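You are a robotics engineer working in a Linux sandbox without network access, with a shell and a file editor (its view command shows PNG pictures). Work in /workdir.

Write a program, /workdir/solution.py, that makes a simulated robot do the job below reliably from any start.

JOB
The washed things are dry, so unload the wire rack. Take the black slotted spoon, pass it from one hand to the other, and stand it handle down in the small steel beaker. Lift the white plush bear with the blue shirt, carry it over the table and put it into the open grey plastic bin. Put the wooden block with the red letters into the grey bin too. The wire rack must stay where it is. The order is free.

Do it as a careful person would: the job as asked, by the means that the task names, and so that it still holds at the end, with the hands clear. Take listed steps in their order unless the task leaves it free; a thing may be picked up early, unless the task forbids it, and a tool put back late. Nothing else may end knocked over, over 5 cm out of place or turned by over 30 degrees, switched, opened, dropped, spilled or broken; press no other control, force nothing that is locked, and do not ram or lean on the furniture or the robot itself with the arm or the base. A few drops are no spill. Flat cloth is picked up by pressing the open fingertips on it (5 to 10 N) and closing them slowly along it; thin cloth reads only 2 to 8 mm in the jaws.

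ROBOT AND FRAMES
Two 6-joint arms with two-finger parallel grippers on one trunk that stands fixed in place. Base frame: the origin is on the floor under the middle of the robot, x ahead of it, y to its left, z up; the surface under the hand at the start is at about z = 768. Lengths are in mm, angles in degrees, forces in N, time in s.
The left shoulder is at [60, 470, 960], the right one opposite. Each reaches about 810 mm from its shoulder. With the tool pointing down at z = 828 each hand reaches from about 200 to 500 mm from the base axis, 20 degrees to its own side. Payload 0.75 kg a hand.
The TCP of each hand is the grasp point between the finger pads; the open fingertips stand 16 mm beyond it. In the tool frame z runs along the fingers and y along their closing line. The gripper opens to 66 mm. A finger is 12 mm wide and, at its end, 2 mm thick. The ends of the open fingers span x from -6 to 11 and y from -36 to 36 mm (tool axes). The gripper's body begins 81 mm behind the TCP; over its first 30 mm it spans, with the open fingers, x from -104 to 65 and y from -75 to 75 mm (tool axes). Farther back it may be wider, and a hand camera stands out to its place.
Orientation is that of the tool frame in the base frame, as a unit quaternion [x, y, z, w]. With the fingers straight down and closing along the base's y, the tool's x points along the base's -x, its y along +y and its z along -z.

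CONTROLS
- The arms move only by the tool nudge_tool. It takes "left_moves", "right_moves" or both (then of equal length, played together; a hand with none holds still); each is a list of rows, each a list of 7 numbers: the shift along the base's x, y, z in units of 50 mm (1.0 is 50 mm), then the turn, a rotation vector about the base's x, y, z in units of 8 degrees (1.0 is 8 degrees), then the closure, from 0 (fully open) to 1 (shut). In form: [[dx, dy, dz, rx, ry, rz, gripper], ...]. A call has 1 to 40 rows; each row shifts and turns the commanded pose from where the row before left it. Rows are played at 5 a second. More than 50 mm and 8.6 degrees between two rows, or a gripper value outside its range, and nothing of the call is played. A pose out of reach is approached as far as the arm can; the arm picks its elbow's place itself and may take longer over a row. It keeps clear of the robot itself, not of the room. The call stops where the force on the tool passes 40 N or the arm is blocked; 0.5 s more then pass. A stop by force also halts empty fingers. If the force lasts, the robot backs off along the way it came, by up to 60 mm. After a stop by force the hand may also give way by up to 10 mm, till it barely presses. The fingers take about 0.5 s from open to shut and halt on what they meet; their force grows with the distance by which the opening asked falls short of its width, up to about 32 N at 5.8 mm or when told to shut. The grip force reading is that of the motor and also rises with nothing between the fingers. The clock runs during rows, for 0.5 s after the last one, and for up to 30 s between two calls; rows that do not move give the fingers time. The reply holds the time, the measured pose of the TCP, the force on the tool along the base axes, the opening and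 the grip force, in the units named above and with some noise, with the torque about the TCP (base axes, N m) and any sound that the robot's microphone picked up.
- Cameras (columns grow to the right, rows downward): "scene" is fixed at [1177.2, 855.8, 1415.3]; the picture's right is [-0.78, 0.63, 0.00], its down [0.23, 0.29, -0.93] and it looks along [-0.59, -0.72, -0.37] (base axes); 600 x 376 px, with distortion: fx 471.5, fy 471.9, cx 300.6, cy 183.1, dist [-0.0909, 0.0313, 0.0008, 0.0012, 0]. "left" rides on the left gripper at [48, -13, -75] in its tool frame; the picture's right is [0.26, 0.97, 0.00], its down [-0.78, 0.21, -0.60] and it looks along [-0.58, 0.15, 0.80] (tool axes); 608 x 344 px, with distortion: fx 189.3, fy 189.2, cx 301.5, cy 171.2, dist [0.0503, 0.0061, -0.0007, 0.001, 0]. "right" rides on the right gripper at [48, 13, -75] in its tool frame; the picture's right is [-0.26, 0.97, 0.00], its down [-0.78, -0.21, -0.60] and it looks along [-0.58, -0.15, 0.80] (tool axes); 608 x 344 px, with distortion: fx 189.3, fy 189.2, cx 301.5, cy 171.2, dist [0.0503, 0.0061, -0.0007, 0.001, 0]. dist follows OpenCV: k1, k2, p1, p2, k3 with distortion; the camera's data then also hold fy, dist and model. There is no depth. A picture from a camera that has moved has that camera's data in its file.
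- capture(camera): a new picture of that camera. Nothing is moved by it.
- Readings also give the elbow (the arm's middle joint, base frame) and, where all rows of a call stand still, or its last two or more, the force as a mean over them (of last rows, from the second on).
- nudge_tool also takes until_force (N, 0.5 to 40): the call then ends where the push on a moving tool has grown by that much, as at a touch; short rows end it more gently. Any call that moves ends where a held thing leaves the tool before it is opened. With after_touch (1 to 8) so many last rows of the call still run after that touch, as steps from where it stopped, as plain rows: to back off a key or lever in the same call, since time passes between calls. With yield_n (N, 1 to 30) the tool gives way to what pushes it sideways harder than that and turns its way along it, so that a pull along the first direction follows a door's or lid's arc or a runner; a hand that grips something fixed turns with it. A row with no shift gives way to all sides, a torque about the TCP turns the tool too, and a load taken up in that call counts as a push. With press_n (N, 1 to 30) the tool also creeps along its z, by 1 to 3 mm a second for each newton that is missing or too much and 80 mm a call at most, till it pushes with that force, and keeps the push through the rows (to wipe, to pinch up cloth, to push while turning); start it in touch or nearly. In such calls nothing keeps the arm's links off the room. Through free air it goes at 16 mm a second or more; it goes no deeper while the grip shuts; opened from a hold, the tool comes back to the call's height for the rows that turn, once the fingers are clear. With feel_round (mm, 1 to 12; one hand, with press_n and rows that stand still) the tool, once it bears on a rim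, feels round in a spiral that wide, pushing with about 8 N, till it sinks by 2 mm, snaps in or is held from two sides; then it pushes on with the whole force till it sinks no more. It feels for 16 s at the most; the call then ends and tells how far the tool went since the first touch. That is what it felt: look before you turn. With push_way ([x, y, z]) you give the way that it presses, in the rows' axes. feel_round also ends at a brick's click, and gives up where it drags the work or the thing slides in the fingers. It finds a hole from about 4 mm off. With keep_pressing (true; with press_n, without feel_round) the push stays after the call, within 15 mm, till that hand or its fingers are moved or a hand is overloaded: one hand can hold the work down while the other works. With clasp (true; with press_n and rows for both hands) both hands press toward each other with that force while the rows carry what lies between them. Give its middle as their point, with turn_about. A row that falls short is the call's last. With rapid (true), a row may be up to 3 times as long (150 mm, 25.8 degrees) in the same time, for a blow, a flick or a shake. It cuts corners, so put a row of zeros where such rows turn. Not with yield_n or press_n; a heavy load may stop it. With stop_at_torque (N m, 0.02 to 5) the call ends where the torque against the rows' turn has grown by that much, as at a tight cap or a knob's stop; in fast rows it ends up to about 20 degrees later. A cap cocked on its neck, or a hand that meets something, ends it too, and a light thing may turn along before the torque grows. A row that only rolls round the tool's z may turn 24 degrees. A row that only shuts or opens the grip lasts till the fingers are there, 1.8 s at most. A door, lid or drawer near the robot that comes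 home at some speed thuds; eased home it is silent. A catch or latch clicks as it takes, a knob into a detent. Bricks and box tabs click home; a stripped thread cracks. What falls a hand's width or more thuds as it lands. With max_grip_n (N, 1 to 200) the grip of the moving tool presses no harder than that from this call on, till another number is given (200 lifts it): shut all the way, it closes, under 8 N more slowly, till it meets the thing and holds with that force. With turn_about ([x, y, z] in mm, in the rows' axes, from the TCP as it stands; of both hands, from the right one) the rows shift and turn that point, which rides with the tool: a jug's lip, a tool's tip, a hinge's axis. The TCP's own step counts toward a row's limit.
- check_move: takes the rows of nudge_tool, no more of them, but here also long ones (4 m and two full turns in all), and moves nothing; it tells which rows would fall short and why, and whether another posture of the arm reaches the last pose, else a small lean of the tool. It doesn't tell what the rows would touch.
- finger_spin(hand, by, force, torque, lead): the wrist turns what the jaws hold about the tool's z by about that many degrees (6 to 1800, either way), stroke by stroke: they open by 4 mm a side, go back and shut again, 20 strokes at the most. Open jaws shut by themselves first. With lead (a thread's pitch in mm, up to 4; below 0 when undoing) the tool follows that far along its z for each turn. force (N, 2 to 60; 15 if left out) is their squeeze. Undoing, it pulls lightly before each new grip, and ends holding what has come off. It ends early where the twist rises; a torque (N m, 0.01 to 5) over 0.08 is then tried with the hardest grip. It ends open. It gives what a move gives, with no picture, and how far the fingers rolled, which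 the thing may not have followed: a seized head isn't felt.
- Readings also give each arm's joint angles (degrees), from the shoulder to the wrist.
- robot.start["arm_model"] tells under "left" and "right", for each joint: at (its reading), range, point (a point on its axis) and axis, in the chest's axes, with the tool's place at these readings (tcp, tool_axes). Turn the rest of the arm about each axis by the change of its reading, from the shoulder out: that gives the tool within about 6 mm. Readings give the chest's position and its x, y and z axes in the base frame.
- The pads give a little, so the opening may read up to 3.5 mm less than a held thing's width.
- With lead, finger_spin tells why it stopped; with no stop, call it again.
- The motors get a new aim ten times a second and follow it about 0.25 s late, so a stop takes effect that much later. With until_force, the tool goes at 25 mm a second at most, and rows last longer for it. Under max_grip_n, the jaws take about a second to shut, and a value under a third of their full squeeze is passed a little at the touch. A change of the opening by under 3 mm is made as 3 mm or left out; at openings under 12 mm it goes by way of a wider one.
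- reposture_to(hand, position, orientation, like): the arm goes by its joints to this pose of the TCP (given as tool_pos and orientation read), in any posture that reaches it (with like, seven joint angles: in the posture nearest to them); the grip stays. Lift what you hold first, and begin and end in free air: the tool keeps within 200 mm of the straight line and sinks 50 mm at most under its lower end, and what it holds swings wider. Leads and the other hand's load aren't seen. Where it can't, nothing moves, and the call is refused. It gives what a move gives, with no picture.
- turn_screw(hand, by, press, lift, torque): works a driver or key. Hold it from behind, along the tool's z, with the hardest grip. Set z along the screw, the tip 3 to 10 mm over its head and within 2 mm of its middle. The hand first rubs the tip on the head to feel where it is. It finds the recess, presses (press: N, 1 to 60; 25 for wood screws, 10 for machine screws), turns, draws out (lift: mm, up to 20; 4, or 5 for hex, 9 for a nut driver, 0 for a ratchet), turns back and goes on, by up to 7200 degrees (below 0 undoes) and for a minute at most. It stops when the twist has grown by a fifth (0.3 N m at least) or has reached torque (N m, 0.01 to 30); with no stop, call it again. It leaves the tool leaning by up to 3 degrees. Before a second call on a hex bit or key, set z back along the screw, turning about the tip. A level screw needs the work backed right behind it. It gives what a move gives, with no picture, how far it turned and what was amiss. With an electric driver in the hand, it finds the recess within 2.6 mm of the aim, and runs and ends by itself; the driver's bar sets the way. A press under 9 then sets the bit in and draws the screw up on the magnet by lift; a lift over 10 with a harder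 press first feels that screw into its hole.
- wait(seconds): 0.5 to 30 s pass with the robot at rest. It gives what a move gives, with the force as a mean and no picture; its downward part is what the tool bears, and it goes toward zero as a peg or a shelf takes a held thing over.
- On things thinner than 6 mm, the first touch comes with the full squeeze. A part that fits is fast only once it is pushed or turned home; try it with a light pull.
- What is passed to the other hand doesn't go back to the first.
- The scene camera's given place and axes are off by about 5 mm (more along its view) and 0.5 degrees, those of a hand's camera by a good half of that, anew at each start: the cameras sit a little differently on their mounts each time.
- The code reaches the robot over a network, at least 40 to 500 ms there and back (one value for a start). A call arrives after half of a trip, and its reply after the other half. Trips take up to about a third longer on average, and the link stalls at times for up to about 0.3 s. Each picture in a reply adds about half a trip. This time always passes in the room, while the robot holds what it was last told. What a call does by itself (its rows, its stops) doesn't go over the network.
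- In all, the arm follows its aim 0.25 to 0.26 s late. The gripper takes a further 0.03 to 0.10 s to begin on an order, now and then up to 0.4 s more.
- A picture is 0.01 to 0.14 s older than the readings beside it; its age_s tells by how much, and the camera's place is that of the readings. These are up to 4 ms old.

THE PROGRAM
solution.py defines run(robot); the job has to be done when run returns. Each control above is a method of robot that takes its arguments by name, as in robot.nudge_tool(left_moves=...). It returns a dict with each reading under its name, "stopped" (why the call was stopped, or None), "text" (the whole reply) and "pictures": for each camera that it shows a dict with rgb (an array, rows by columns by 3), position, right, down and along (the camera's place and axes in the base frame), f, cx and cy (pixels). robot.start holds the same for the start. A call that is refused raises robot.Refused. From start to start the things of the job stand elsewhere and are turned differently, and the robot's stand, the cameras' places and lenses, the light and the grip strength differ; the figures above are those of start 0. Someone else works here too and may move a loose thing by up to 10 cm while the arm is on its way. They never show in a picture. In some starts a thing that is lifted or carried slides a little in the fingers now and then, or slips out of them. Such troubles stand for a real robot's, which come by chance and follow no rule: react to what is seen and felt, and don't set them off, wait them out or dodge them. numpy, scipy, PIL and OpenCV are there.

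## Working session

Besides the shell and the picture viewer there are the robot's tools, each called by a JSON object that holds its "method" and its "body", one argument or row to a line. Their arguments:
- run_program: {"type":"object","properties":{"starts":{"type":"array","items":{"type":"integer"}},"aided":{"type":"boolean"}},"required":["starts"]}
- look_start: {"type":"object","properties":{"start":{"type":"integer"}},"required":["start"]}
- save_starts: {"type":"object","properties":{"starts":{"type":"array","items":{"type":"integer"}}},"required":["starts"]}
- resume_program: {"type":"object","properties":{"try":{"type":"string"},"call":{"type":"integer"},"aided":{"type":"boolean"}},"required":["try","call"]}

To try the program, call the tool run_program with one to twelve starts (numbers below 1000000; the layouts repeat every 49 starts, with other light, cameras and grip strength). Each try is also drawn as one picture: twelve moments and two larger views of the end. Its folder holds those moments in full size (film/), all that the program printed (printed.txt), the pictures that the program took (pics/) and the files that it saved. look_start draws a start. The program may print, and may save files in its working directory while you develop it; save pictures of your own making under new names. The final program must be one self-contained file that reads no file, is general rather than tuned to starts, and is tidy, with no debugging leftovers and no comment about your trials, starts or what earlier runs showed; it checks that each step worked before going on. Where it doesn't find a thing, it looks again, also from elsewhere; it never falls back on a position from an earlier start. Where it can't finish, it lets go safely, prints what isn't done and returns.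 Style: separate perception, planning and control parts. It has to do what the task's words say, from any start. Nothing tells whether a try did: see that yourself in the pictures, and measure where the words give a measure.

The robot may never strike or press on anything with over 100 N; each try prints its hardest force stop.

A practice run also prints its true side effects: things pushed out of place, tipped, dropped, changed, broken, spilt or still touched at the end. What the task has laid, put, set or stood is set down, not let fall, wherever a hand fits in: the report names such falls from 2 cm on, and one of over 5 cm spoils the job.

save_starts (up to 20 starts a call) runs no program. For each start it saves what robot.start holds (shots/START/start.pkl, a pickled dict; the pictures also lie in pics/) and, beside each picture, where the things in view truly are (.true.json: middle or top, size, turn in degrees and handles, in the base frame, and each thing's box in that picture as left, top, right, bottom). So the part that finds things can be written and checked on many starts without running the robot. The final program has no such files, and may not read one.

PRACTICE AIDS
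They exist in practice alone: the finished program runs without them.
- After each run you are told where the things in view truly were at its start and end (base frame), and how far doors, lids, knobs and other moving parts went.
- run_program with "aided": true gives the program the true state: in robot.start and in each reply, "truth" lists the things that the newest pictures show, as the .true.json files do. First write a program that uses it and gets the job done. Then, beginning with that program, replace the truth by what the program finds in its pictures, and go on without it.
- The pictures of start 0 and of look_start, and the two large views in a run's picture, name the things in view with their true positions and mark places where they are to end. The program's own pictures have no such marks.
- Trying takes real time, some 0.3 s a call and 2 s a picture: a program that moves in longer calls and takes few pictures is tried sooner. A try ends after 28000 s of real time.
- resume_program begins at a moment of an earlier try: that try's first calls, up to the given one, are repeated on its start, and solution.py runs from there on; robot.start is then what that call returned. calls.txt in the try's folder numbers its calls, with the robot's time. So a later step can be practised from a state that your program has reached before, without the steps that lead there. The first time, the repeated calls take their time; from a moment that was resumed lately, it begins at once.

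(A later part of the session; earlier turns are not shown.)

View /workdir/view/a.png

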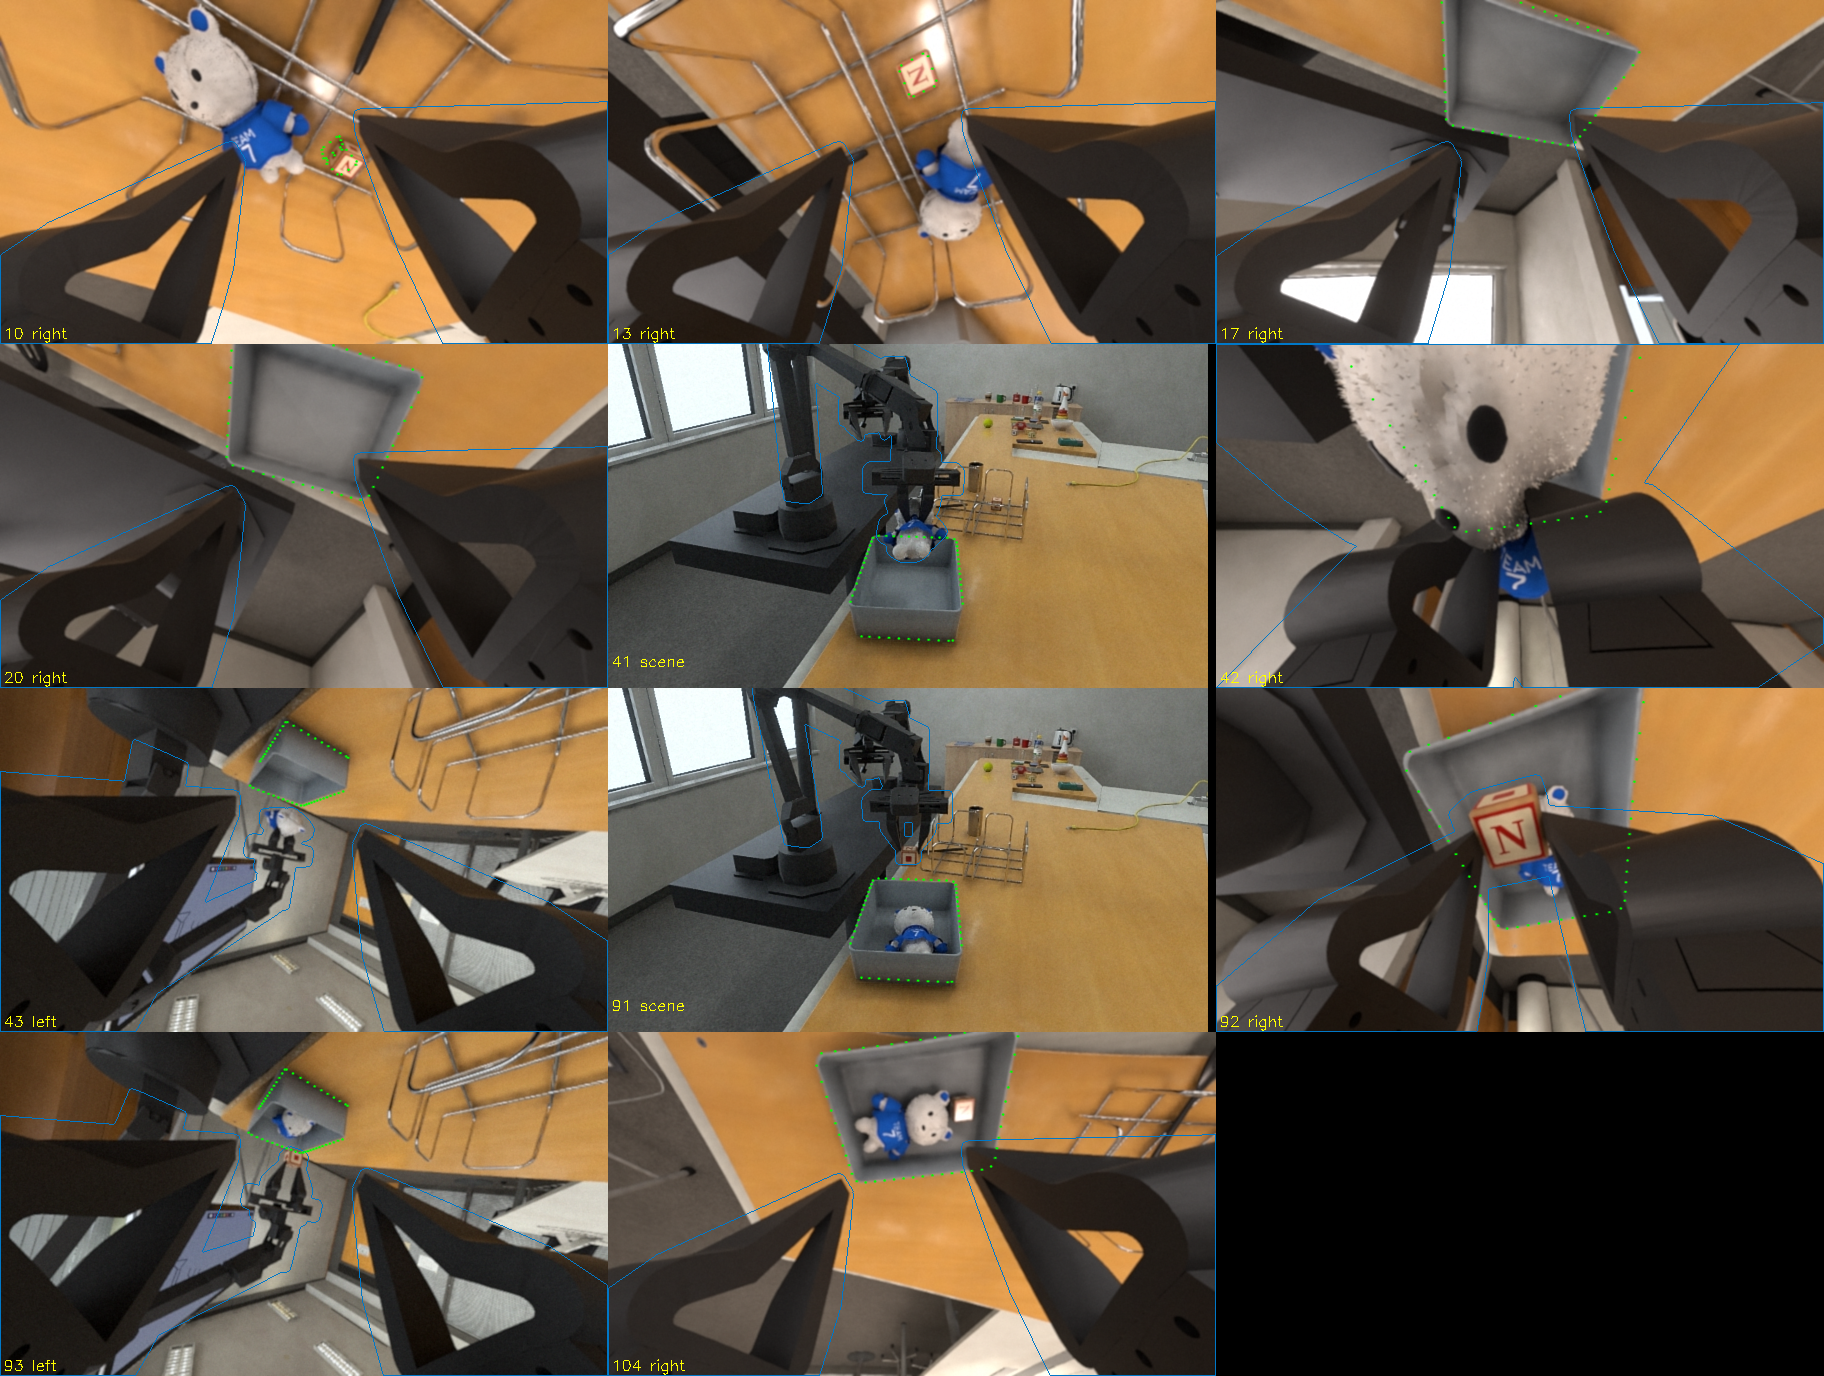

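```bash
cd /workdir; ls runs; wc -l src/*.py; cat /tmp/res.py; cat dev/build.sh; cat dev/logwrap.py
```

```text
004_start0
005_start1
005_start9
006_start36
007_start0
008_start0
008_start1
009_start2
   20 src/00_head.py
  114 src/10_geometry.py
   57 src/15_shapes.py
  333 src/20_view.py
  269 src/25_things.py
  190 src/30_plan.py
  176 src/40_control.py
  349 src/50_job.py
 1508 total
RESUME = ('009_start2', 118, lambda job: print(job.attempt(job.move_spoon)))
#!/bin/bash
# build.sh [extra files...] : joins src/*.py (and extras) into solution.py; with no extras the DEBUG lines are dropped
cd /workdir
if [ $# -eq 0 ]; then cat src/[0-9]*.py | grep -v '^ *DEBUG(' > solution.py; else cat src/[0-9]*.py "$@" > solution.py; fi
(cat src/[0-9]*.py; echo; echo 'def DEBUG(*a): pass') > dev/core.py


# ---- development only: record the run
import pickle as _pickle, time as _time
np.set_printoptions(precision=1, suppress=True, linewidth=200)
VIEWS = []; EVENTS = []; _G = {}
_NAMES = {'beaker':'steel beaker','bin':'grey toy bin','block':'letter block','spoon':'slotted spoon','bear':'plush toy'}
def _truth(rep):
    for t in rep.get('truth') or []:
        if 'centre' in t and t['name'] in list(_NAMES.values()) + ['wire rack']:
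            T = _G['T']; old = T.get(t['name'])
            b = _G.get('body'); heldn = [_NAMES[h.thing.name] for h in b.hands.values() if h.thing] if b else []
            if old and np.abs(np.array(t['centre']) - old['centre']).max() > 2.5 and t['name'] not in heldn:
                print('    [%d] TRUTH %s' % (len(_G['rec'].log) - 1, t['name']), old['centre'], '->', t['centre'], t.get('yaw'), t.get('tilt'))
            T[t['name']] = t; _G['T0'].setdefault(t['name'], t)
def _true_pose(th):
    T = _G['T']; n = _NAMES[th.name]
    if n not in T or 'W' not in _G: return None
    t = T[n]; c = np.array(t['centre']); W = _G['W']
    if th is BEAR:
        k = np.array(t['corners']); ax = unit(flat(k[:2].mean(0) - k[2:].mean(0))); return W @ Pose(c + ax * 0, turn([0, 0, yaw_of(ax)]))
    if th is SPOON: return W @ Pose(c, turn([0, 0, t['yaw'] - 90]))
    if th is not BLOCK: c[2] = TABLE + th.rest
    return W @ Pose(c, turn([0, 0, t['yaw']]))
def DEBUG(what, *a):
    if 'rec' not in _G: return
    n = len(_G['rec'].log) - 1; b = _G['body']; tt = [r[2]['t'] for r in _G['rec'].log if 't' in r[2]][-1]
    if 'W' not in _G and b.rack is not None and 'wire rack' in _G['T0']:
        t = _G['T0']['wire rack']; _G['W'] = b.rack @ Pose(at_height(t['centre'], TABLE), turn([0, 0, t['yaw'] + 90])).inv()
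    head = '  [%d %.0fs] %s' % (n, tt, what)
    if what == 'look' and isinstance(a[0], Body): a[0].look(a[1]); return
    if what in ('hint', 'spot', 'confirm', 'held', 'stands'):
        th, seen = a[:2]; pose = a[2] @ seen.pose if len(a) > 2 else seen.pose; t = _true_pose(th); e = ''
        if t is not None:
            dy = yaw_of(pose.R[:, 0]) - yaw_of(t.R[:, 0]); dy = (dy + th.period / 2) % th.period - th.period / 2 if th.period else 0
            e = 'err %s' % np.r_[(pose.apply([4, 0, -2]) if th is SPOON else pose.p) - t.p, dy]
        if what == 'held': e += ' change %s tip %s tilt %.0f/%s' % (seen.pose.minus(a[3].held)[:3], seen.pose.apply(SPOON.end), tilt_of(pose.R[:, 0]), _G['T'].get('slotted spoon', {}).get('tilt'))
        print(head, th.name, 'c %.2f s %.2f v %.2f' % (seen.contrast, seen.shown, seen.in_view), 'sure' if seen.sure else 'fits' if seen.fits else 'NO', pose.p, e)
        EVENTS.append(dict(what=what, n=n, thing=th.name, pose=(pose.p, pose.R), view=len(VIEWS) - 1, true=None if t is None else (t.p, t.R)))
    elif what == 'eased': print(head, a[0].side, a[0].pose.minus(a[1]), 'F', np.array([r[2] for r in _G['rec'].log if 't' in r[2]][-1][a[0].side + '_wrist_force']))
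    elif what == 'took': print(head, a[0].side, 'width', a[0].width, a[0].held.p)
    elif isinstance(a[0], Planner):
        pl, cost, path, bulk, ob = a
        if what not in ('look', 'rise') or cost > 3:
            print(head, pl.side, 'cost %.1f gap %.0f' % (cost, min(bulk.gap(p, ob) for p in path)), pl.calibration.joints(pl.side, path[-1]).round().astype(int), 'z', (path[-1].R[:, 2] * 100).round().astype(int))
    else: print(head, *a)
class _Rec:
    def __init__(s, r):
        s._r = r; s.start = r.start; s.Refused = r.Refused; s.log = [('start', {}, dict(r.start))]
    def __getattr__(s, name):
        def call(**kw):
            rep = getattr(s._r, name)(**kw); s.log.append((name, kw, dict(rep))); _truth(rep); _snap(len(s.log) - 1)
            if rep.get('stopped'): print('    [%d] stopped:' % (len(s.log) - 1), rep['stopped'][:150])
            for l in rep.get('text', '').split('\n'):
                if ':' in l and l.split(':')[0].split('_')[0].split()[0] not in ('t', 'left', 'right', 'chest', 'stops', 'stopped') or (':' not in l and l not in ('taken', '')):
                    print('    [%d] text:' % (len(s.log) - 1), l[:200])
            return rep
        return call
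_look = Body.look
def _look2(self, side, *a, **k):
    _G['body'] = self
    v = _look(self, side, *a, **k)
    VIEWS.append(dict(n=len(self.robot.log) - 1, side=side, pose=(v.pose.p, v.pose.R), fitted=getattr(v, 'fitted', None), rack=(self.rack.p, self.rack.R) if self.rack is not None else None,
                      hands={h: (x.pose.p, x.pose.R, x.width) for h, x in self.hands.items()}, clear=np.packbits(v.clear > .5)))
    return v
Body.look = _look2
STATES = {}; RESUME = None
def _snap(n):
    j = _G.get('job')
    if not j or j.body.rack is None: return
    b = j.body; P = lambda p: None if p is None else (p.p, p.R)
    STATES[n] = dict(state=b.calibration.state, cov=b.calibration.covariance, rack=P(b.rack), scene=P(b.scene_pose), places={t.name: P(p) for t, p in b.places.items()},
                     hands={s: (P(h.aim), h.opening, h.thing and h.thing.name, P(h.held)) for s, h in b.hands.items()}, passed=j.passed)
def run(robot):
    rec = _Rec(robot); _G.clear(); _G.update(rec=rec, T={}, T0={}); VIEWS.clear(); EVENTS.clear(); STATES.clear(); t0 = _time.process_time()
    try:
        if RESUME:
            log, _, _, states = _pickle.load(open('/workdir/runs/%s/log.pkl' % RESUME[0], 'rb')); s = states[RESUME[1]]
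            now = rec.start; rec.start = log[0][2]; rec.log[0] = ('start', {}, {**rec.start, **{k: v for k, v in now.items() if k != 'pictures'}})
            for entry in log[:RESUME[1] + 1]:
                for t in entry[2].get('truth') or []: _G['T'][t['name']] = t; _G['T0'].setdefault(t['name'], t)
            job = _G['job'] = Job(rec); b = _G['body'] = job.body; P = lambda p: None if p is None else Pose(*p); TH = {t.name: t for t in (BEAKER, BIN, BLOCK, BEAR, SPOON)}
            b.note(now if 'left_width' in now else [e[2] for e in log[:RESUME[1] + 1] if 'left_width' in e[2]][-1])
            b.calibration.adopt(s['state']); b.calibration.covariance = s['cov']; b.rack, b.scene_pose = P(s['rack']), P(s['scene']); job.passed = s['passed']
            b.places.update({TH[n]: P(p) for n, p in s['places'].items()})
            for side, (aim, opening, thing, held) in s['hands'].items():
                h = b.hands[side]; h.aim, h.opening, h.thing, h.held = P(aim), opening, TH.get(thing), P(held)
            RESUME[2](job)
        else:
            _truth(robot.start); job = _G['job'] = Job(rec); job.do()
    finally:
        _pickle.dump((rec.log, VIEWS, EVENTS, STATES), open('log.pkl', 'wb'))
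        print('cpu %.0f s' % (_time.process_time() - t0))
```

```bash
cd /workdir; cat src/50_job.py
```

```text
# ---------------------------------------------------------------- the job

ATTEMPTS = 5
MOVED, STRAYED = 130, 330  # how far from its last place a thing is sought at first, and at most


class Job:
    """The right hand empties the rack; the left hand watches the bin for it and takes the spoon over."""

    def __init__(self, robot):
        self.body = Body(robot)
        self.places = self.body.places
        self.right, self.left = (self.body.hands[side] for side in SIDES)
        self.passed = False

    # ------------------------------------------------------------ finding things

    def find_landmark(self):
        body = self.body
        for camera in ("scene", "scene", *SIDES):
            if camera in SIDES:
                body.hands[camera].travel(body.hands[camera].plan.lookout(np.zeros(3)))
            found = find_rack(body.look(camera), least=0.22)
            if found:
                body.rack, body.scene_pose = found[0], found[1] if camera == "scene" else None
                return
        raise Trouble("the rack is not to be seen")

    def get_bearings(self):
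        """Calibrate both hands on the rack, and find all the things."""
        body = self.body
        views = [body.look(camera) for camera in ("scene", *SIDES)]
        self.park(self.left)
        views.append(body.look(self.left.side))
        views.append(self.view_from(self.right, body.rack.apply(RACK_POINTS * [1, 1, 0]), 400, BIN.leans))
        for thing in (BEAR, BLOCK, SPOON):
            seen = find(thing, views, body.rack.p, 220)
            DEBUG("hint", thing, seen)
            if seen.fits:
                self.places[thing] = seen.pose
            else:
                self.locate(self.right, thing, seen.pose, views)
        for hand, thing in ((self.right, BIN), (self.left, BEAKER)):
            beside = body.rack.shifted([0, np.sign(hand.plan.shoulder[1]) * 380, thing.rest])
            seen = find(thing, views, beside.p, STRAYED)
            DEBUG("hint", thing, seen)
            self.locate(hand, thing, seen.pose if seen.fits else beside, views)

    def park(self, hand):
        """Take an empty hand out of the other's way."""
        pose = hand.plan.lookout(self.body.rack.p)
        if not hand.thing and not hand.near(pose, 40):
            hand.travel(pose)

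    def view_from(self, hand, points, distance, leans, tried=()):
        """Move a hand to where its camera sees these points, and look."""
        body = self.body
        frame = body.view(hand.side, body.robot.start["pictures"][hand.side], own_only=True)
        pose = hand.plan.viewpoint(hand.pose, hand.bulk, frame, points, distance, leans, body.obstacles(hand), tried)
        hand.travel(pose)
        return body.look(hand.side)

    def spot(self, thing, views, near, radius=MOVED):
        """Seek a thing in these views and note its place; False if it isn't surely seen."""
        seen = find(thing, views, near, radius)
        DEBUG("spot", thing, seen)
        if seen.sure:
            self.places[thing] = seen.pose
        return seen.sure

    def locate(self, hand, thing, place=None, views=()):
        """Look at a thing's last place. If it isn't there, look by turns at the likest match and at unseen ground."""
        place = place or self.places.get(thing) or self.body.rack
        last, views, tried, distance = at_height(place.p, TABLE), list(views), [], thing.distance
        ground = last + grid(*[np.arange(-STRAYED, STRAYED + 1, 30)] * 2, [0])
        unseen = sorted(ground[ground[:, 0] > TABLE_FRONT + 40], key=lambda point: norm(point - last))
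        for attempt in range(8):
            view = self.view_from(hand, place.apply(thing.skin), distance, thing.leans, tried)
            if self.spot(thing, [view], place.p):
                return view
            views += [view] if tried else [view, self.body.look("scene")]
            tried.append(hand.pose)
            unseen = [point for point, seen in zip(unseen, view.sees(np.array(unseen))) if not seen] or [last]
            guess = find(thing, views, last, STRAYED)
            DEBUG("hint", thing, guess)
            if guess.sure or (attempt % 2 == 0 and guess.contrast > thing.clearly / 2):
                place, distance = guess.pose, thing.distance
            else:
                place, distance = Pose(unseen[0] + thing.rest * UP), 400
        raise Trouble(f"the {thing.name} is not to be seen")

    def confirm(self, hand, thing, planned):
        """Look at a thing from close by. Gives its shift from the planned place, or None if the plan no longer holds."""
        place = self.places[thing]
        seen = follow(thing, [(self.body.look(hand.side), place)], Pose(), np.zeros(3), [1, 1, 4, 5, 5, 1])
        DEBUG("confirm", thing, seen, place)
        place = place @ seen.pose
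        change = place.minus(planned)
        if not seen.fits or norm(change[3:]) > 15 or abs(change[2]) > 12:
            return None
        self.places[thing] = place
        return flat(change[3:])

    def bin_stays(self):
        """Check the bin's place from afar, and note the new one if it has been moved."""
        box = self.places[BIN]
        seen = find(BIN, [self.body.look(camera) for camera in ("scene", *SIDES)], box.p, MOVED)
        DEBUG("hint", BIN, seen)
        if seen.contrast > BIN.clearly / 3 and BIN.apart(seen.pose, box) < 20:
            return True
        if seen.sure:
            self.places[BIN] = seen.pose
        else:
            self.locate(self.left, BIN)
        return False

    def measure_held(self, hand, views, spread):
        """Find how the spoon lies in a hand."""
        for widening in (1, 2.5):
            seen = follow(SPOON, [(view, hand.pose) for view in views], hand.held, PAD, widening * np.array(spread))
            DEBUG("held", SPOON, seen, hand.pose, hand)
            if seen.fits:
                hand.held = seen.pose
                return
        raise Trouble(f"the spoon is not to be seen in the {hand.side} hand")

    # ------------------------------------------------------------ taking and putting

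    def pick(self, hand, thing, grips):
        """Take a thing from where it lies and lift it clear."""
        body = self.body
        self.park(body.other(hand))
        for _ in range(3):
            view = self.locate(hand, thing)
            for other, place in list(self.places.items()):
                if other is not thing and view.sees(place.apply(other.skin)).mean() > 0.8:
                    self.spot(other, [view], place.p)
            place = self.places[thing]
            above, grip = hand.plan.grasp(hand.pose, thing, place, grips, body.obstacles(hand, but=[thing]))
            hand.travel(above)
            hand.settle(above, within=6, tries=1)
            shift = self.confirm(hand, thing, place)
            if shift is None:
                continue
            hand.creep(backed(grip, 55).shifted(shift), pace=STEADY)
            hand.settle(backed(grip, 55).shifted(shift), tries=2)
            shift = self.confirm(hand, thing, place)
            if shift is not None:
                break
            hand.go(above)
        else:
            raise Trouble(f"the {thing.name} doesn't stay in view")
        hand.opening = thing.opening
        short = hand.ease(grip.shifted(shift))
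        DEBUG("eased", hand, grip.shifted(shift))
        if short > 12:
            raise Trouble(f"something keeps the {hand.side} hand from the {thing.name}")
        hand.take(thing, self.places[thing])
        DEBUG("took", hand)
        self.rise(hand)

    def rise(self, hand):
        """Bring a hand up to the cruising height, if it is below."""
        bulk = hand.bulk
        if bulk.lowest(hand.pose) < CRUISE - 30:
            clear, top = hand.plan.lift(hand.pose, bulk, self.body.obstacles(hand))
            hand.go(clear, top, pace=SLOW)
            hand.settle(top, within=10, tries=1)

    def set_down(self, hand, above, down):
        """Lower a held thing till it rests, let it go, and draw the hand back."""
        thing = hand.thing
        short = hand.ease(down.shifted(-3 * UP), within=4)
        DEBUG("eased", hand, down)
        if short > 45:
            raise Trouble(f"something keeps the {thing.name} from coming down")
        self.places[thing] = hand.pose @ hand.held
        hand.release(thing.opening)
        hand.go(above, pace=STEADY)
        hand.release()

    def put_in_bin(self, hand):
        body, thing = self.body, hand.thing
        for attempt in range(4):
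            box = self.places[BIN]
            berths = [(at_height(box.apply(spot), TABLE + BIN.floor), yaw_of(box.R[:, 0]) + yaw)
                      for spot, yaw in thing.berths()]
            wish = hand.pose, hand.bulk, thing, hand.held, berths, range(-32, 33, 8)
            try:
                above, down = hand.plan.drop_off(*wish, body.obstacles())
            except Trouble:
                above, down = hand.plan.drop_off(*wish, body.obstacles(but=[BEAR, BLOCK]))
            hand.travel(above)
            hand.settle(above, within=6, tries=1)
            if attempt == 0:
                self.view_from(self.left, box.apply(BIN.skin), BIN.distance, (30, 45, 55))
            if self.bin_stays():
                hand.creep(above.toward(down, 0.7), pace=STEADY)
                return self.set_down(hand, above, down)
        raise Trouble("the bin doesn't stay in view")

    def stow(self, thing):
        """Bring a thing from the rack into the bin, and see that it lies there."""
        hand = self.right
        if BIN not in self.places:
            self.locate(hand, BIN)
        if hand.thing is not thing:
            self.pick(hand, thing, thing.grips())
        self.put_in_bin(hand)
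        self.locate(hand, thing)
        if not BIN.holds(self.places[BIN], self.places[thing].p):
            raise Trouble(f"the {thing.name} is not in the bin")

    # ------------------------------------------------------------ the spoon

    def pass_spoon(self):
        """Hold the spoon out by its handle, and take it by its head."""
        body, giver, taker = self.body, self.right, self.left
        self.park(taker)
        offer, flip = taker.plan.handover(giver.plan, giver.held, body.obstacles())
        giver.travel(offer)
        taker.travel(taker.plan.receive(giver.pose @ giver.held, flip)[0])
        self.measure_held(giver, [body.look(side) for side in SIDES], [6, 10, 4, 8, 2, 3])
        spoon = giver.pose @ giver.held
        _, before, grip = taker.plan.receive(spoon, flip)
        try:
            taker.go(backed(grip, 110), before, pace=STEADY)
            taker.settle(before, tries=2)
            DEBUG("look", body, taker.side)
            short = taker.ease(grip, within=3)
            DEBUG("eased", taker, grip)
            DEBUG("look", body, taker.side)
            if short > 12:
                raise Trouble("something keeps the left hand from the spoon")
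            taker.take(SPOON, spoon)
        except Trouble:
            taker.go(backed(grip, 110), pace=STEADY)
            raise
        DEBUG("took", taker)
        DEBUG("look", body, taker.side)
        self.passed = True
        giver.release()
        giver.go(backed(giver.pose, 110), pace=STEADY)
        taker.check_hold()
        self.measure_held(taker, [body.look(side) for side in SIDES], [8, 8, 6, 4, 3, 5])

    def stand_spoon(self):
        """Lower the spoon into the beaker, while the other hand watches from the side."""
        body, hand, watcher = self.body, self.left, self.right
        if BEAKER not in self.places:
            self.locate(watcher, BEAKER)
        column = self.places[BEAKER].apply(BEAKER.skin * [1, 1, 2] + 100 * UP)
        self.spot(BEAKER, [self.view_from(watcher, column, 380, (40, 50, 60))], self.places[BEAKER].p)
        for _ in range(5):
            mouth, held = self.places[BEAKER].p, hand.held
            path = hand.plan.insertion(hand.pose, Bulk(hand.width), held, mouth, body.obstacles())
            hand.travel(path[0])
            hand.settle(path[0], tries=2)
            views = [body.look(side) for side in SIDES]
            self.measure_held(hand, views, [5, 6, 4, 3, 2, 6])
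            if not self.spot(BEAKER, views, mouth):
                self.locate(watcher, BEAKER)
            if max(norm(self.places[BEAKER].p - mouth), norm(hand.held.apply(SPOON.end) - held.apply(SPOON.end))) < 12:
                break
        else:
            raise Trouble("the spoon and the beaker don't stay in line")
        path = [pose.shifted(self.places[BEAKER].p - mouth) @ held @ hand.held.inv() for pose in path]
        hand.settle(path[0].toward(path[1], 0.55), within=2.5)
        DEBUG("eased", hand, path[0].toward(path[1], 0.55))
        for pose in (path[1], path[1].toward(path[2], 0.5), path[2]):
            short = hand.ease(pose, within=4)
            DEBUG("eased", hand, pose)
            DEBUG("look", body, watcher.side)
            if short > 20:
                raise Trouble("something keeps the spoon out of the beaker")
        self.places[SPOON] = hand.pose @ hand.held
        hand.release()
        hand.go(backed(hand.pose, 60), pace=SLOW)
        hand.go(backed(hand.pose, 40))

    def spoon_stands(self):
        views = [self.body.look(camera) for camera in ("scene", *SIDES)]
        seen = find_standing(views, self.places[BEAKER])
        DEBUG("stands", SPOON, seen)
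        return seen.fits

    def move_spoon(self):
        if not self.passed:
            if not self.right.thing:
                self.pick(self.right, SPOON, SPOON.grips())
            self.pass_spoon()
        elif not self.left.thing:
            self.park(self.right)
            self.pick(self.left, SPOON, SPOON.neck_grips())
        self.stand_spoon()
        if not self.spoon_stands():
            raise Trouble("the spoon doesn't stand in the beaker")

    # ------------------------------------------------------------ the whole

    def attempt(self, step, *arguments):
        """Do a step, trying again after a trouble. True if it is done."""
        for _ in range(ATTEMPTS):
            try:
                self.recover()
                step(*arguments)
                return True
            except (Trouble, self.body.robot.Refused) as trouble:
                print("Trouble:", trouble)
        return False

    def recover(self):
        """Open the empty hands, and bring both up to where they move freely."""
        for hand in (self.left, self.right):
            if not hand.thing and hand.opening < OPENING:
                hand.release()
            if self.body.rack:
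                self.rise(hand)

    def let_go(self):
        """Set down on the table whatever a hand still holds."""
        for hand in (self.left, self.right):
            if hand.thing:
                self.park(self.body.other(hand))
                spots = grid([400, 480, 560], np.sign(hand.plan.shoulder[1]) * np.arange(0, 500, 80), [TABLE])
                berths = list(product(spots, range(0, 360, 60)))
                above, down = hand.plan.drop_off(hand.pose, hand.bulk, hand.thing, hand.held, berths,
                                                 range(-60, 61, 30), self.body.obstacles(hand))
                hand.travel(above)
                self.set_down(hand, above, down)

    def do(self):
        steps = {"bear into the bin": (self.stow, BEAR), "block into the bin": (self.stow, BLOCK),
                 "spoon into the beaker": (self.move_spoon,)}
        undone = list(steps)
        if self.attempt(self.find_landmark):
            self.attempt(self.get_bearings)
            for name, step in steps.items():
                if self.attempt(*step):
                    undone.remove(name)
                elif not self.attempt(self.let_go):
                    break
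        print("Not done: " + ", ".join(undone) if undone else "All done.")


def run(robot):
    Job(robot).do()
```

```bash
cd /workdir; cat src/00_head.py src/10_geometry.py src/40_control.py
```

```text
"""Unload the wire rack: bear and block into the grey bin, spoon by way of both hands into the beaker.

The parts: geometry, shapes of the things, perception, planning, control, and the job itself.
Lengths are in mm, angles in degrees. The arms' readings are off by some degrees, so each picture
that shows the rack also calibrates them; all places are kept in a frame that is fixed to the rack
and lies close to the base frame.
"""
from functools import cached_property
from itertools import product

import cv2
import numpy as np
from scipy.optimize import least_squares
from scipy.spatial import ConvexHull
from scipy.spatial.transform import Rotation

TABLE, TABLE_FRONT = 768.0, 200.0
UP = np.array([0.0, 0.0, 1.0])
SIDES = ("right", "left")
OPENING = 66.0


# ---------------------------------------------------------------- geometry

def unit(v):
    v = np.asarray(v, float)
    return v / (np.linalg.norm(v, axis=-1, keepdims=True) + 1e-12)


def norm(v):
    return float(np.linalg.norm(v))


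def turn(rotvec):
    """Rotation matrix of a rotation vector in degrees."""
    return cv2.Rodrigues(np.radians(np.asarray(rotvec, float)))[0]


def heading(yaw):
    return np.array([np.cos(np.radians(yaw)), np.sin(np.radians(yaw)), 0.0])


def yaw_of(v):
    return float(np.degrees(np.arctan2(v[1], v[0])))


def flat(v):
    return np.array([v[0], v[1], 0.0])


def at_height(v, z):
    return np.array([v[0], v[1], z], float)


def grid(*axes):
    """All combinations of the given values, one a row."""
    return np.stack(np.meshgrid(*axes, indexing="ij"), -1).reshape(-1, len(axes)).astype(float)


def hand_axes(yaw=0.0, lean=0.0, roll=0.0):
    """Tool axes with the fingers down, then leaning toward the heading yaw and rolled sideways."""
    return turn(yaw * UP) @ turn([0, -lean, 0]) @ turn([roll, 0, 0]) @ np.diag([-1.0, 1.0, -1.0])


class Pose:
    """A rigid frame: origin p, and its axes as the columns of R."""

    def __init__(self, p=(0, 0, 0), R=np.eye(3)):
        self.p, self.R = np.array(p, float), np.array(R, float)

    def __matmul__(self, other):
        return Pose(self.apply(other.p), self.R @ other.R)

    def inv(self):
        return Pose(-self.p @ self.R, self.R.T)

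    def apply(self, points):
        return np.asarray(points, float) @ self.R.T + self.p

    def local(self, points):
        return (np.asarray(points, float) - self.p) @ self.R

    def shifted(self, step):
        return Pose(self.p + step, self.R)

    def twisted(self, twist, pivot=None):
        """This frame turned by twist[:3] about the pivot (or its origin), then shifted by twist[3:]."""
        pivot, R = self.p if pivot is None else pivot, turn(twist[:3])
        return Pose(pivot + R @ (self.p - pivot) + twist[3:], R @ self.R)

    def minus(self, other):
        """The twist that takes the other frame to this one."""
        return np.r_[Rotation.from_matrix(self.R @ other.R.T).as_rotvec(degrees=True), self.p - other.p]

    def toward(self, other, share):
        return self.twisted(other.minus(self) * share)


class Kinematics:
    """One arm with its elbow up. Joints: waist, upper arm's rise, elbow, forearm roll, wrist bend, spin."""

    def __init__(self, start, side):
        model = start["arm_model"][side]
        points = np.array(model["point"], float)
        self.shoulder = points[1] + start["chest position"]
        self.upper, self.fore = norm(points[3] - points[1]), norm(points[5] - points[3])
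        self.hand = norm(model["tcp"] - points[5])

    def links(self, pose):
        """The ends of the upper arm and of the forearm."""
        waist, rise = self.inverse(pose)[:2]
        elbow = self.shoulder + self.upper * turn(waist * UP) @ turn([0, -rise, 0])[:, 0]
        return np.array([[self.shoulder, elbow], [elbow, pose.p - self.hand * pose.R[:, 2]]])

    def forward(self, q):
        waist = turn(q[0] * UP)
        upper, fore = waist @ turn([0, -q[1], 0]), waist @ turn([0, q[2] - q[1], 0])
        hand = fore @ turn([q[3], 0, 0]) @ turn([0, q[4], 0]) @ turn([q[5], 0, 0])
        p = self.shoulder + self.upper * upper[:, 0] + self.fore * fore[:, 0] + self.hand * hand[:, 0]
        return Pose(p, np.c_[-hand[:, 2], hand[:, 1], hand[:, 0]])

    def inverse(self, pose):
        """Joint angles for a pose; beyond its reach the arm points there, stretched."""
        wrist = pose.p - self.hand * pose.R[:, 2] - self.shoulder
        a, b, d = self.upper, self.fore, norm(wrist)
        at_shoulder, at_wrist = np.degrees(np.arccos(np.clip(
            [(a * a + d * d - b * b) / (2 * a * d), (b * b + d * d - a * a) / (2 * b * d)], -1, 1)))
        waist, rise = yaw_of(wrist), np.degrees(np.arcsin(wrist[2] / d))
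        fore = turn(waist * UP) @ turn([0, at_wrist - rise, 0])
        z = pose.R[:, 2] @ fore
        roll, bend = np.degrees([np.arctan2(z[1], -z[2]), np.arccos(np.clip(z[0], -1, 1))])
        y = pose.R[:, 1] @ fore @ turn([roll, 0, 0]) @ turn([0, bend, 0])
        return np.array([waist, rise + at_shoulder, at_shoulder + at_wrist, roll, bend,
                         np.degrees(np.arctan2(y[2], y[1]))])


# ---------------------------------------------------------------- control

FAST, STEADY, SLOW = (38.0, 8.0), (24.0, 7.0), (10.0, 3.0)  # mm and degrees a row


class Hand:
    """One arm and its gripper, moved in true poses. thing is what it holds, held is that thing's pose in the tool frame."""

    def __init__(self, body, side):
        self.body, self.side, self.plan = body, side, Planner(body.calibration, side)
        self.opening, self.thing, self.held = OPENING, None, None
        self.note(body.robot.start)
        self.aim = self.read

    def note(self, reply):
        self.read = Pose(reply[self.side + "_tool_pos"], Rotation.from_quat(reply[self.side + "_orientation"]).as_matrix())
        self.width = reply[self.side + "_width"]

    @property
    def pose(self):
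        return self.body.calibration.true(self.side, self.read)

    @property
    def bulk(self):
        return Bulk(self.width, self.thing, self.held)

    def play(self, aims, pace, rest=1, **options):
        """Send the commanded pose through these aims. True if something stopped it."""
        rows, last = [], self.aim
        for aim in aims:
            twist = aim.minus(last)
            count = max(1, int(np.ceil(max(norm(twist[3:]) / pace[0], norm(twist[:3]) / pace[1]))))
            rows += [np.r_[twist[3:] / 50, twist[:3] / 8] / count] * count
            last = aim
        rows = [[*map(float, row), 1 - self.opening / OPENING] for row in rows + [np.zeros(6)] * rest]
        self.aim, stopped = last, None
        while rows and not stopped:
            reply = self.body.robot.nudge_tool(**{self.side + "_moves": rows[:40]}, **options)
            self.body.note(reply)
            rows, stopped = rows[40:], reply["stopped"]
        lag = self.aim.minus(self.read)
        if stopped or norm(lag[3:]) > 32 or norm(lag[:3]) > 9:
            self.aim = self.read
        self.check_hold()
        return bool(stopped)

    def check_hold(self):
        if self.thing and self.width < self.thing.widths[0]:
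            thing, self.thing = self.thing, None
            self.body.places[thing] = Pose(at_height(self.pose.apply(self.held.p), TABLE + thing.rest))
            raise Trouble(f"the {thing.name} has slipped out of the {self.side} hand")

    def go(self, *poses, pace=FAST):
        """Move through true poses in free air. The joints' friction can set off a stop, so it goes on after one."""
        for _ in range(3):
            if not self.play([self.body.calibration.reading(self.side, pose) for pose in poses], pace):
                return
            misses = [pose.minus(self.pose) for pose in poses]
            nearest = np.argmin([4 * norm(miss[:3]) + norm(miss[3:]) for miss in misses])
            poses, pace = poses[nearest:], STEADY if pace is FAST else SLOW
        raise Trouble(f"the {self.side} arm is blocked")

    def travel(self, pose):
        self.go(*self.plan.route(self.pose, pose, self.bulk), pace=STEADY if self.thing else FAST)

    def creep(self, *poses, pace=SLOW, **options):
        """Short moves that keep up the lead which the command has over the joints. True if a touch ended them."""
        lead = self.aim.minus(self.read)
        return self.play([self.body.calibration.reading(self.side, pose).twisted(lead) for pose in poses], pace, **options)

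    def near(self, pose, within):
        miss = pose.minus(self.pose)
        return norm(miss[3:]) < within and norm(miss[:3]) < within / 2

    def settle(self, pose, within=3.0, tries=3):
        for _ in range(tries):
            if not self.near(pose, within):
                self.creep(pose)

    def ease(self, pose, within=2.0):
        """Feel the way to a pose; it ends early where something holds the hand back. Gives the distance left."""
        stalls, force = 0, 20
        for _ in range(7):
            before = self.pose
            touched = self.creep(pose, until_force=force)
            force = min(force + 9 * touched, 38)  # the joints' friction can feel like a touch
            stalls = stalls + 1 + touched if norm(self.pose.p - before.p) < 1 else 0
            if self.near(pose, within) or stalls >= 3:
                break
        return norm(pose.p - self.pose.p)

    def grip(self, opening):
        self.opening = opening
        self.play([], SLOW, rest=3)

    def take(self, thing, place):
        """Close on a thing at this place and check that it is in the fingers."""
        self.grip(0)
        if not thing.widths[0] <= self.width <= thing.widths[1]:
            self.grip(OPENING)
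            raise Trouble(f"the {self.side} hand has missed the {thing.name}")
        self.thing, self.held = thing, thing.seated(self.pose.inv() @ place)
        self.body.places.pop(thing, None)

    def release(self, opening=OPENING):
        self.thing = None
        self.grip(opening)


class Body:
    """The robot with both hands and its cameras, and where it last saw the rack and the things that lie about."""

    def __init__(self, robot):
        self.robot, self.rack, self.scene_pose, self.places = robot, None, None, {}
        self.arms = {side: Kinematics(robot.start, side) for side in SIDES}
        self.calibration = Calibration(self.arms)
        self.hands = {side: Hand(self, side) for side in SIDES}

    def note(self, reply):
        for hand in self.hands.values():
            hand.note(reply)

    def other(self, hand):
        return self.hands[SIDES[1 - SIDES.index(hand.side)]]

    def obstacles(self, hand=None, but=()):
        """Points on all that stands on the table and, for a hand, on the other arm."""
        points = [self.rack.apply(RACK_POINTS)]
        points += [place.apply(thing.core * thing.skin) for thing, place in self.places.items() if thing not in but]
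        if hand:
            other = self.other(hand)
            points.append(other.pose.apply(other.bulk.skin))
            for ends in self.arms[other.side].links(other.pose):
                points.append((np.linspace(*ends, 10)[:, None] + grid(*[[-28, 28]] * 3)).reshape(-1, 3))
        return np.concatenate(points)

    def view(self, camera, picture, own_only=False):
        """A picture with the pose that its camera is thought to have, and with what the robot hides marked."""
        own = self.hands.get(camera)
        view = View(picture, self.calibration.camera(camera, own.read) if own else self.scene_pose)
        for hand in [own] if own_only else self.hands.values():
            parts = gripper_parts(hand.width)[:2 if hand is own else None]
            if hand.thing not in (None, SPOON):
                parts += [hand.held.apply(1.1 * piece[::3]) for piece in hand.thing.pieces]
            for part in parts:
                view.hide(hand.pose.apply(part), 3 if own else 2)
            if hand is not own:
                for link in self.arms[hand.side].links(hand.pose):
                    view.hide((link[:, None] + grid(*[[-28, 28]] * 3)).reshape(-1, 3), 1)
        return view

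    def look(self, camera, picture=None):
        """A new view; that of a hand's camera also checks the calibration and the rack's place."""
        picture = picture or self.robot.capture(camera=camera)["pictures"][camera]
        view, hand = self.view(camera, picture), self.hands.get(camera)
        if hand and hand.width > 60:
            self.calibration.learn_mount(camera, view, hand.width)
            view.pose = self.calibration.camera(camera, hand.read)
        if hand and self.rack:
            self.align(hand, view)
        return view

    def align(self, hand, view):
        rough = self.calibration.doubt(hand.side, hand.read) > 1.2
        fit = RackFit(view, self.rack, hand.pose.p, [5] * 3 + [15] * 3 if rough else [1] * 3 + [4] * 3, search=rough)
        view.fitted = fit.good and self.calibration.learn_pose(hand.side, hand.read, fit)
        if view.fitted:
            view.pose = fit.pose
        elif not rough and fit.seen > 150:
            found = find_rack(view, least=0.5)
            if found and norm(found[0].p - self.rack.p) < 130:
                spin = (yaw_of(found[0].R[:, 0]) - yaw_of(self.rack.R[:, 0]) + 90) % 180 - 90
                DEBUG("rack moved", found[0].minus(self.rack))
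                self.rack, view.pose = self.rack.twisted(np.r_[0, 0, spin, found[0].p - self.rack.p]), found[1]
```

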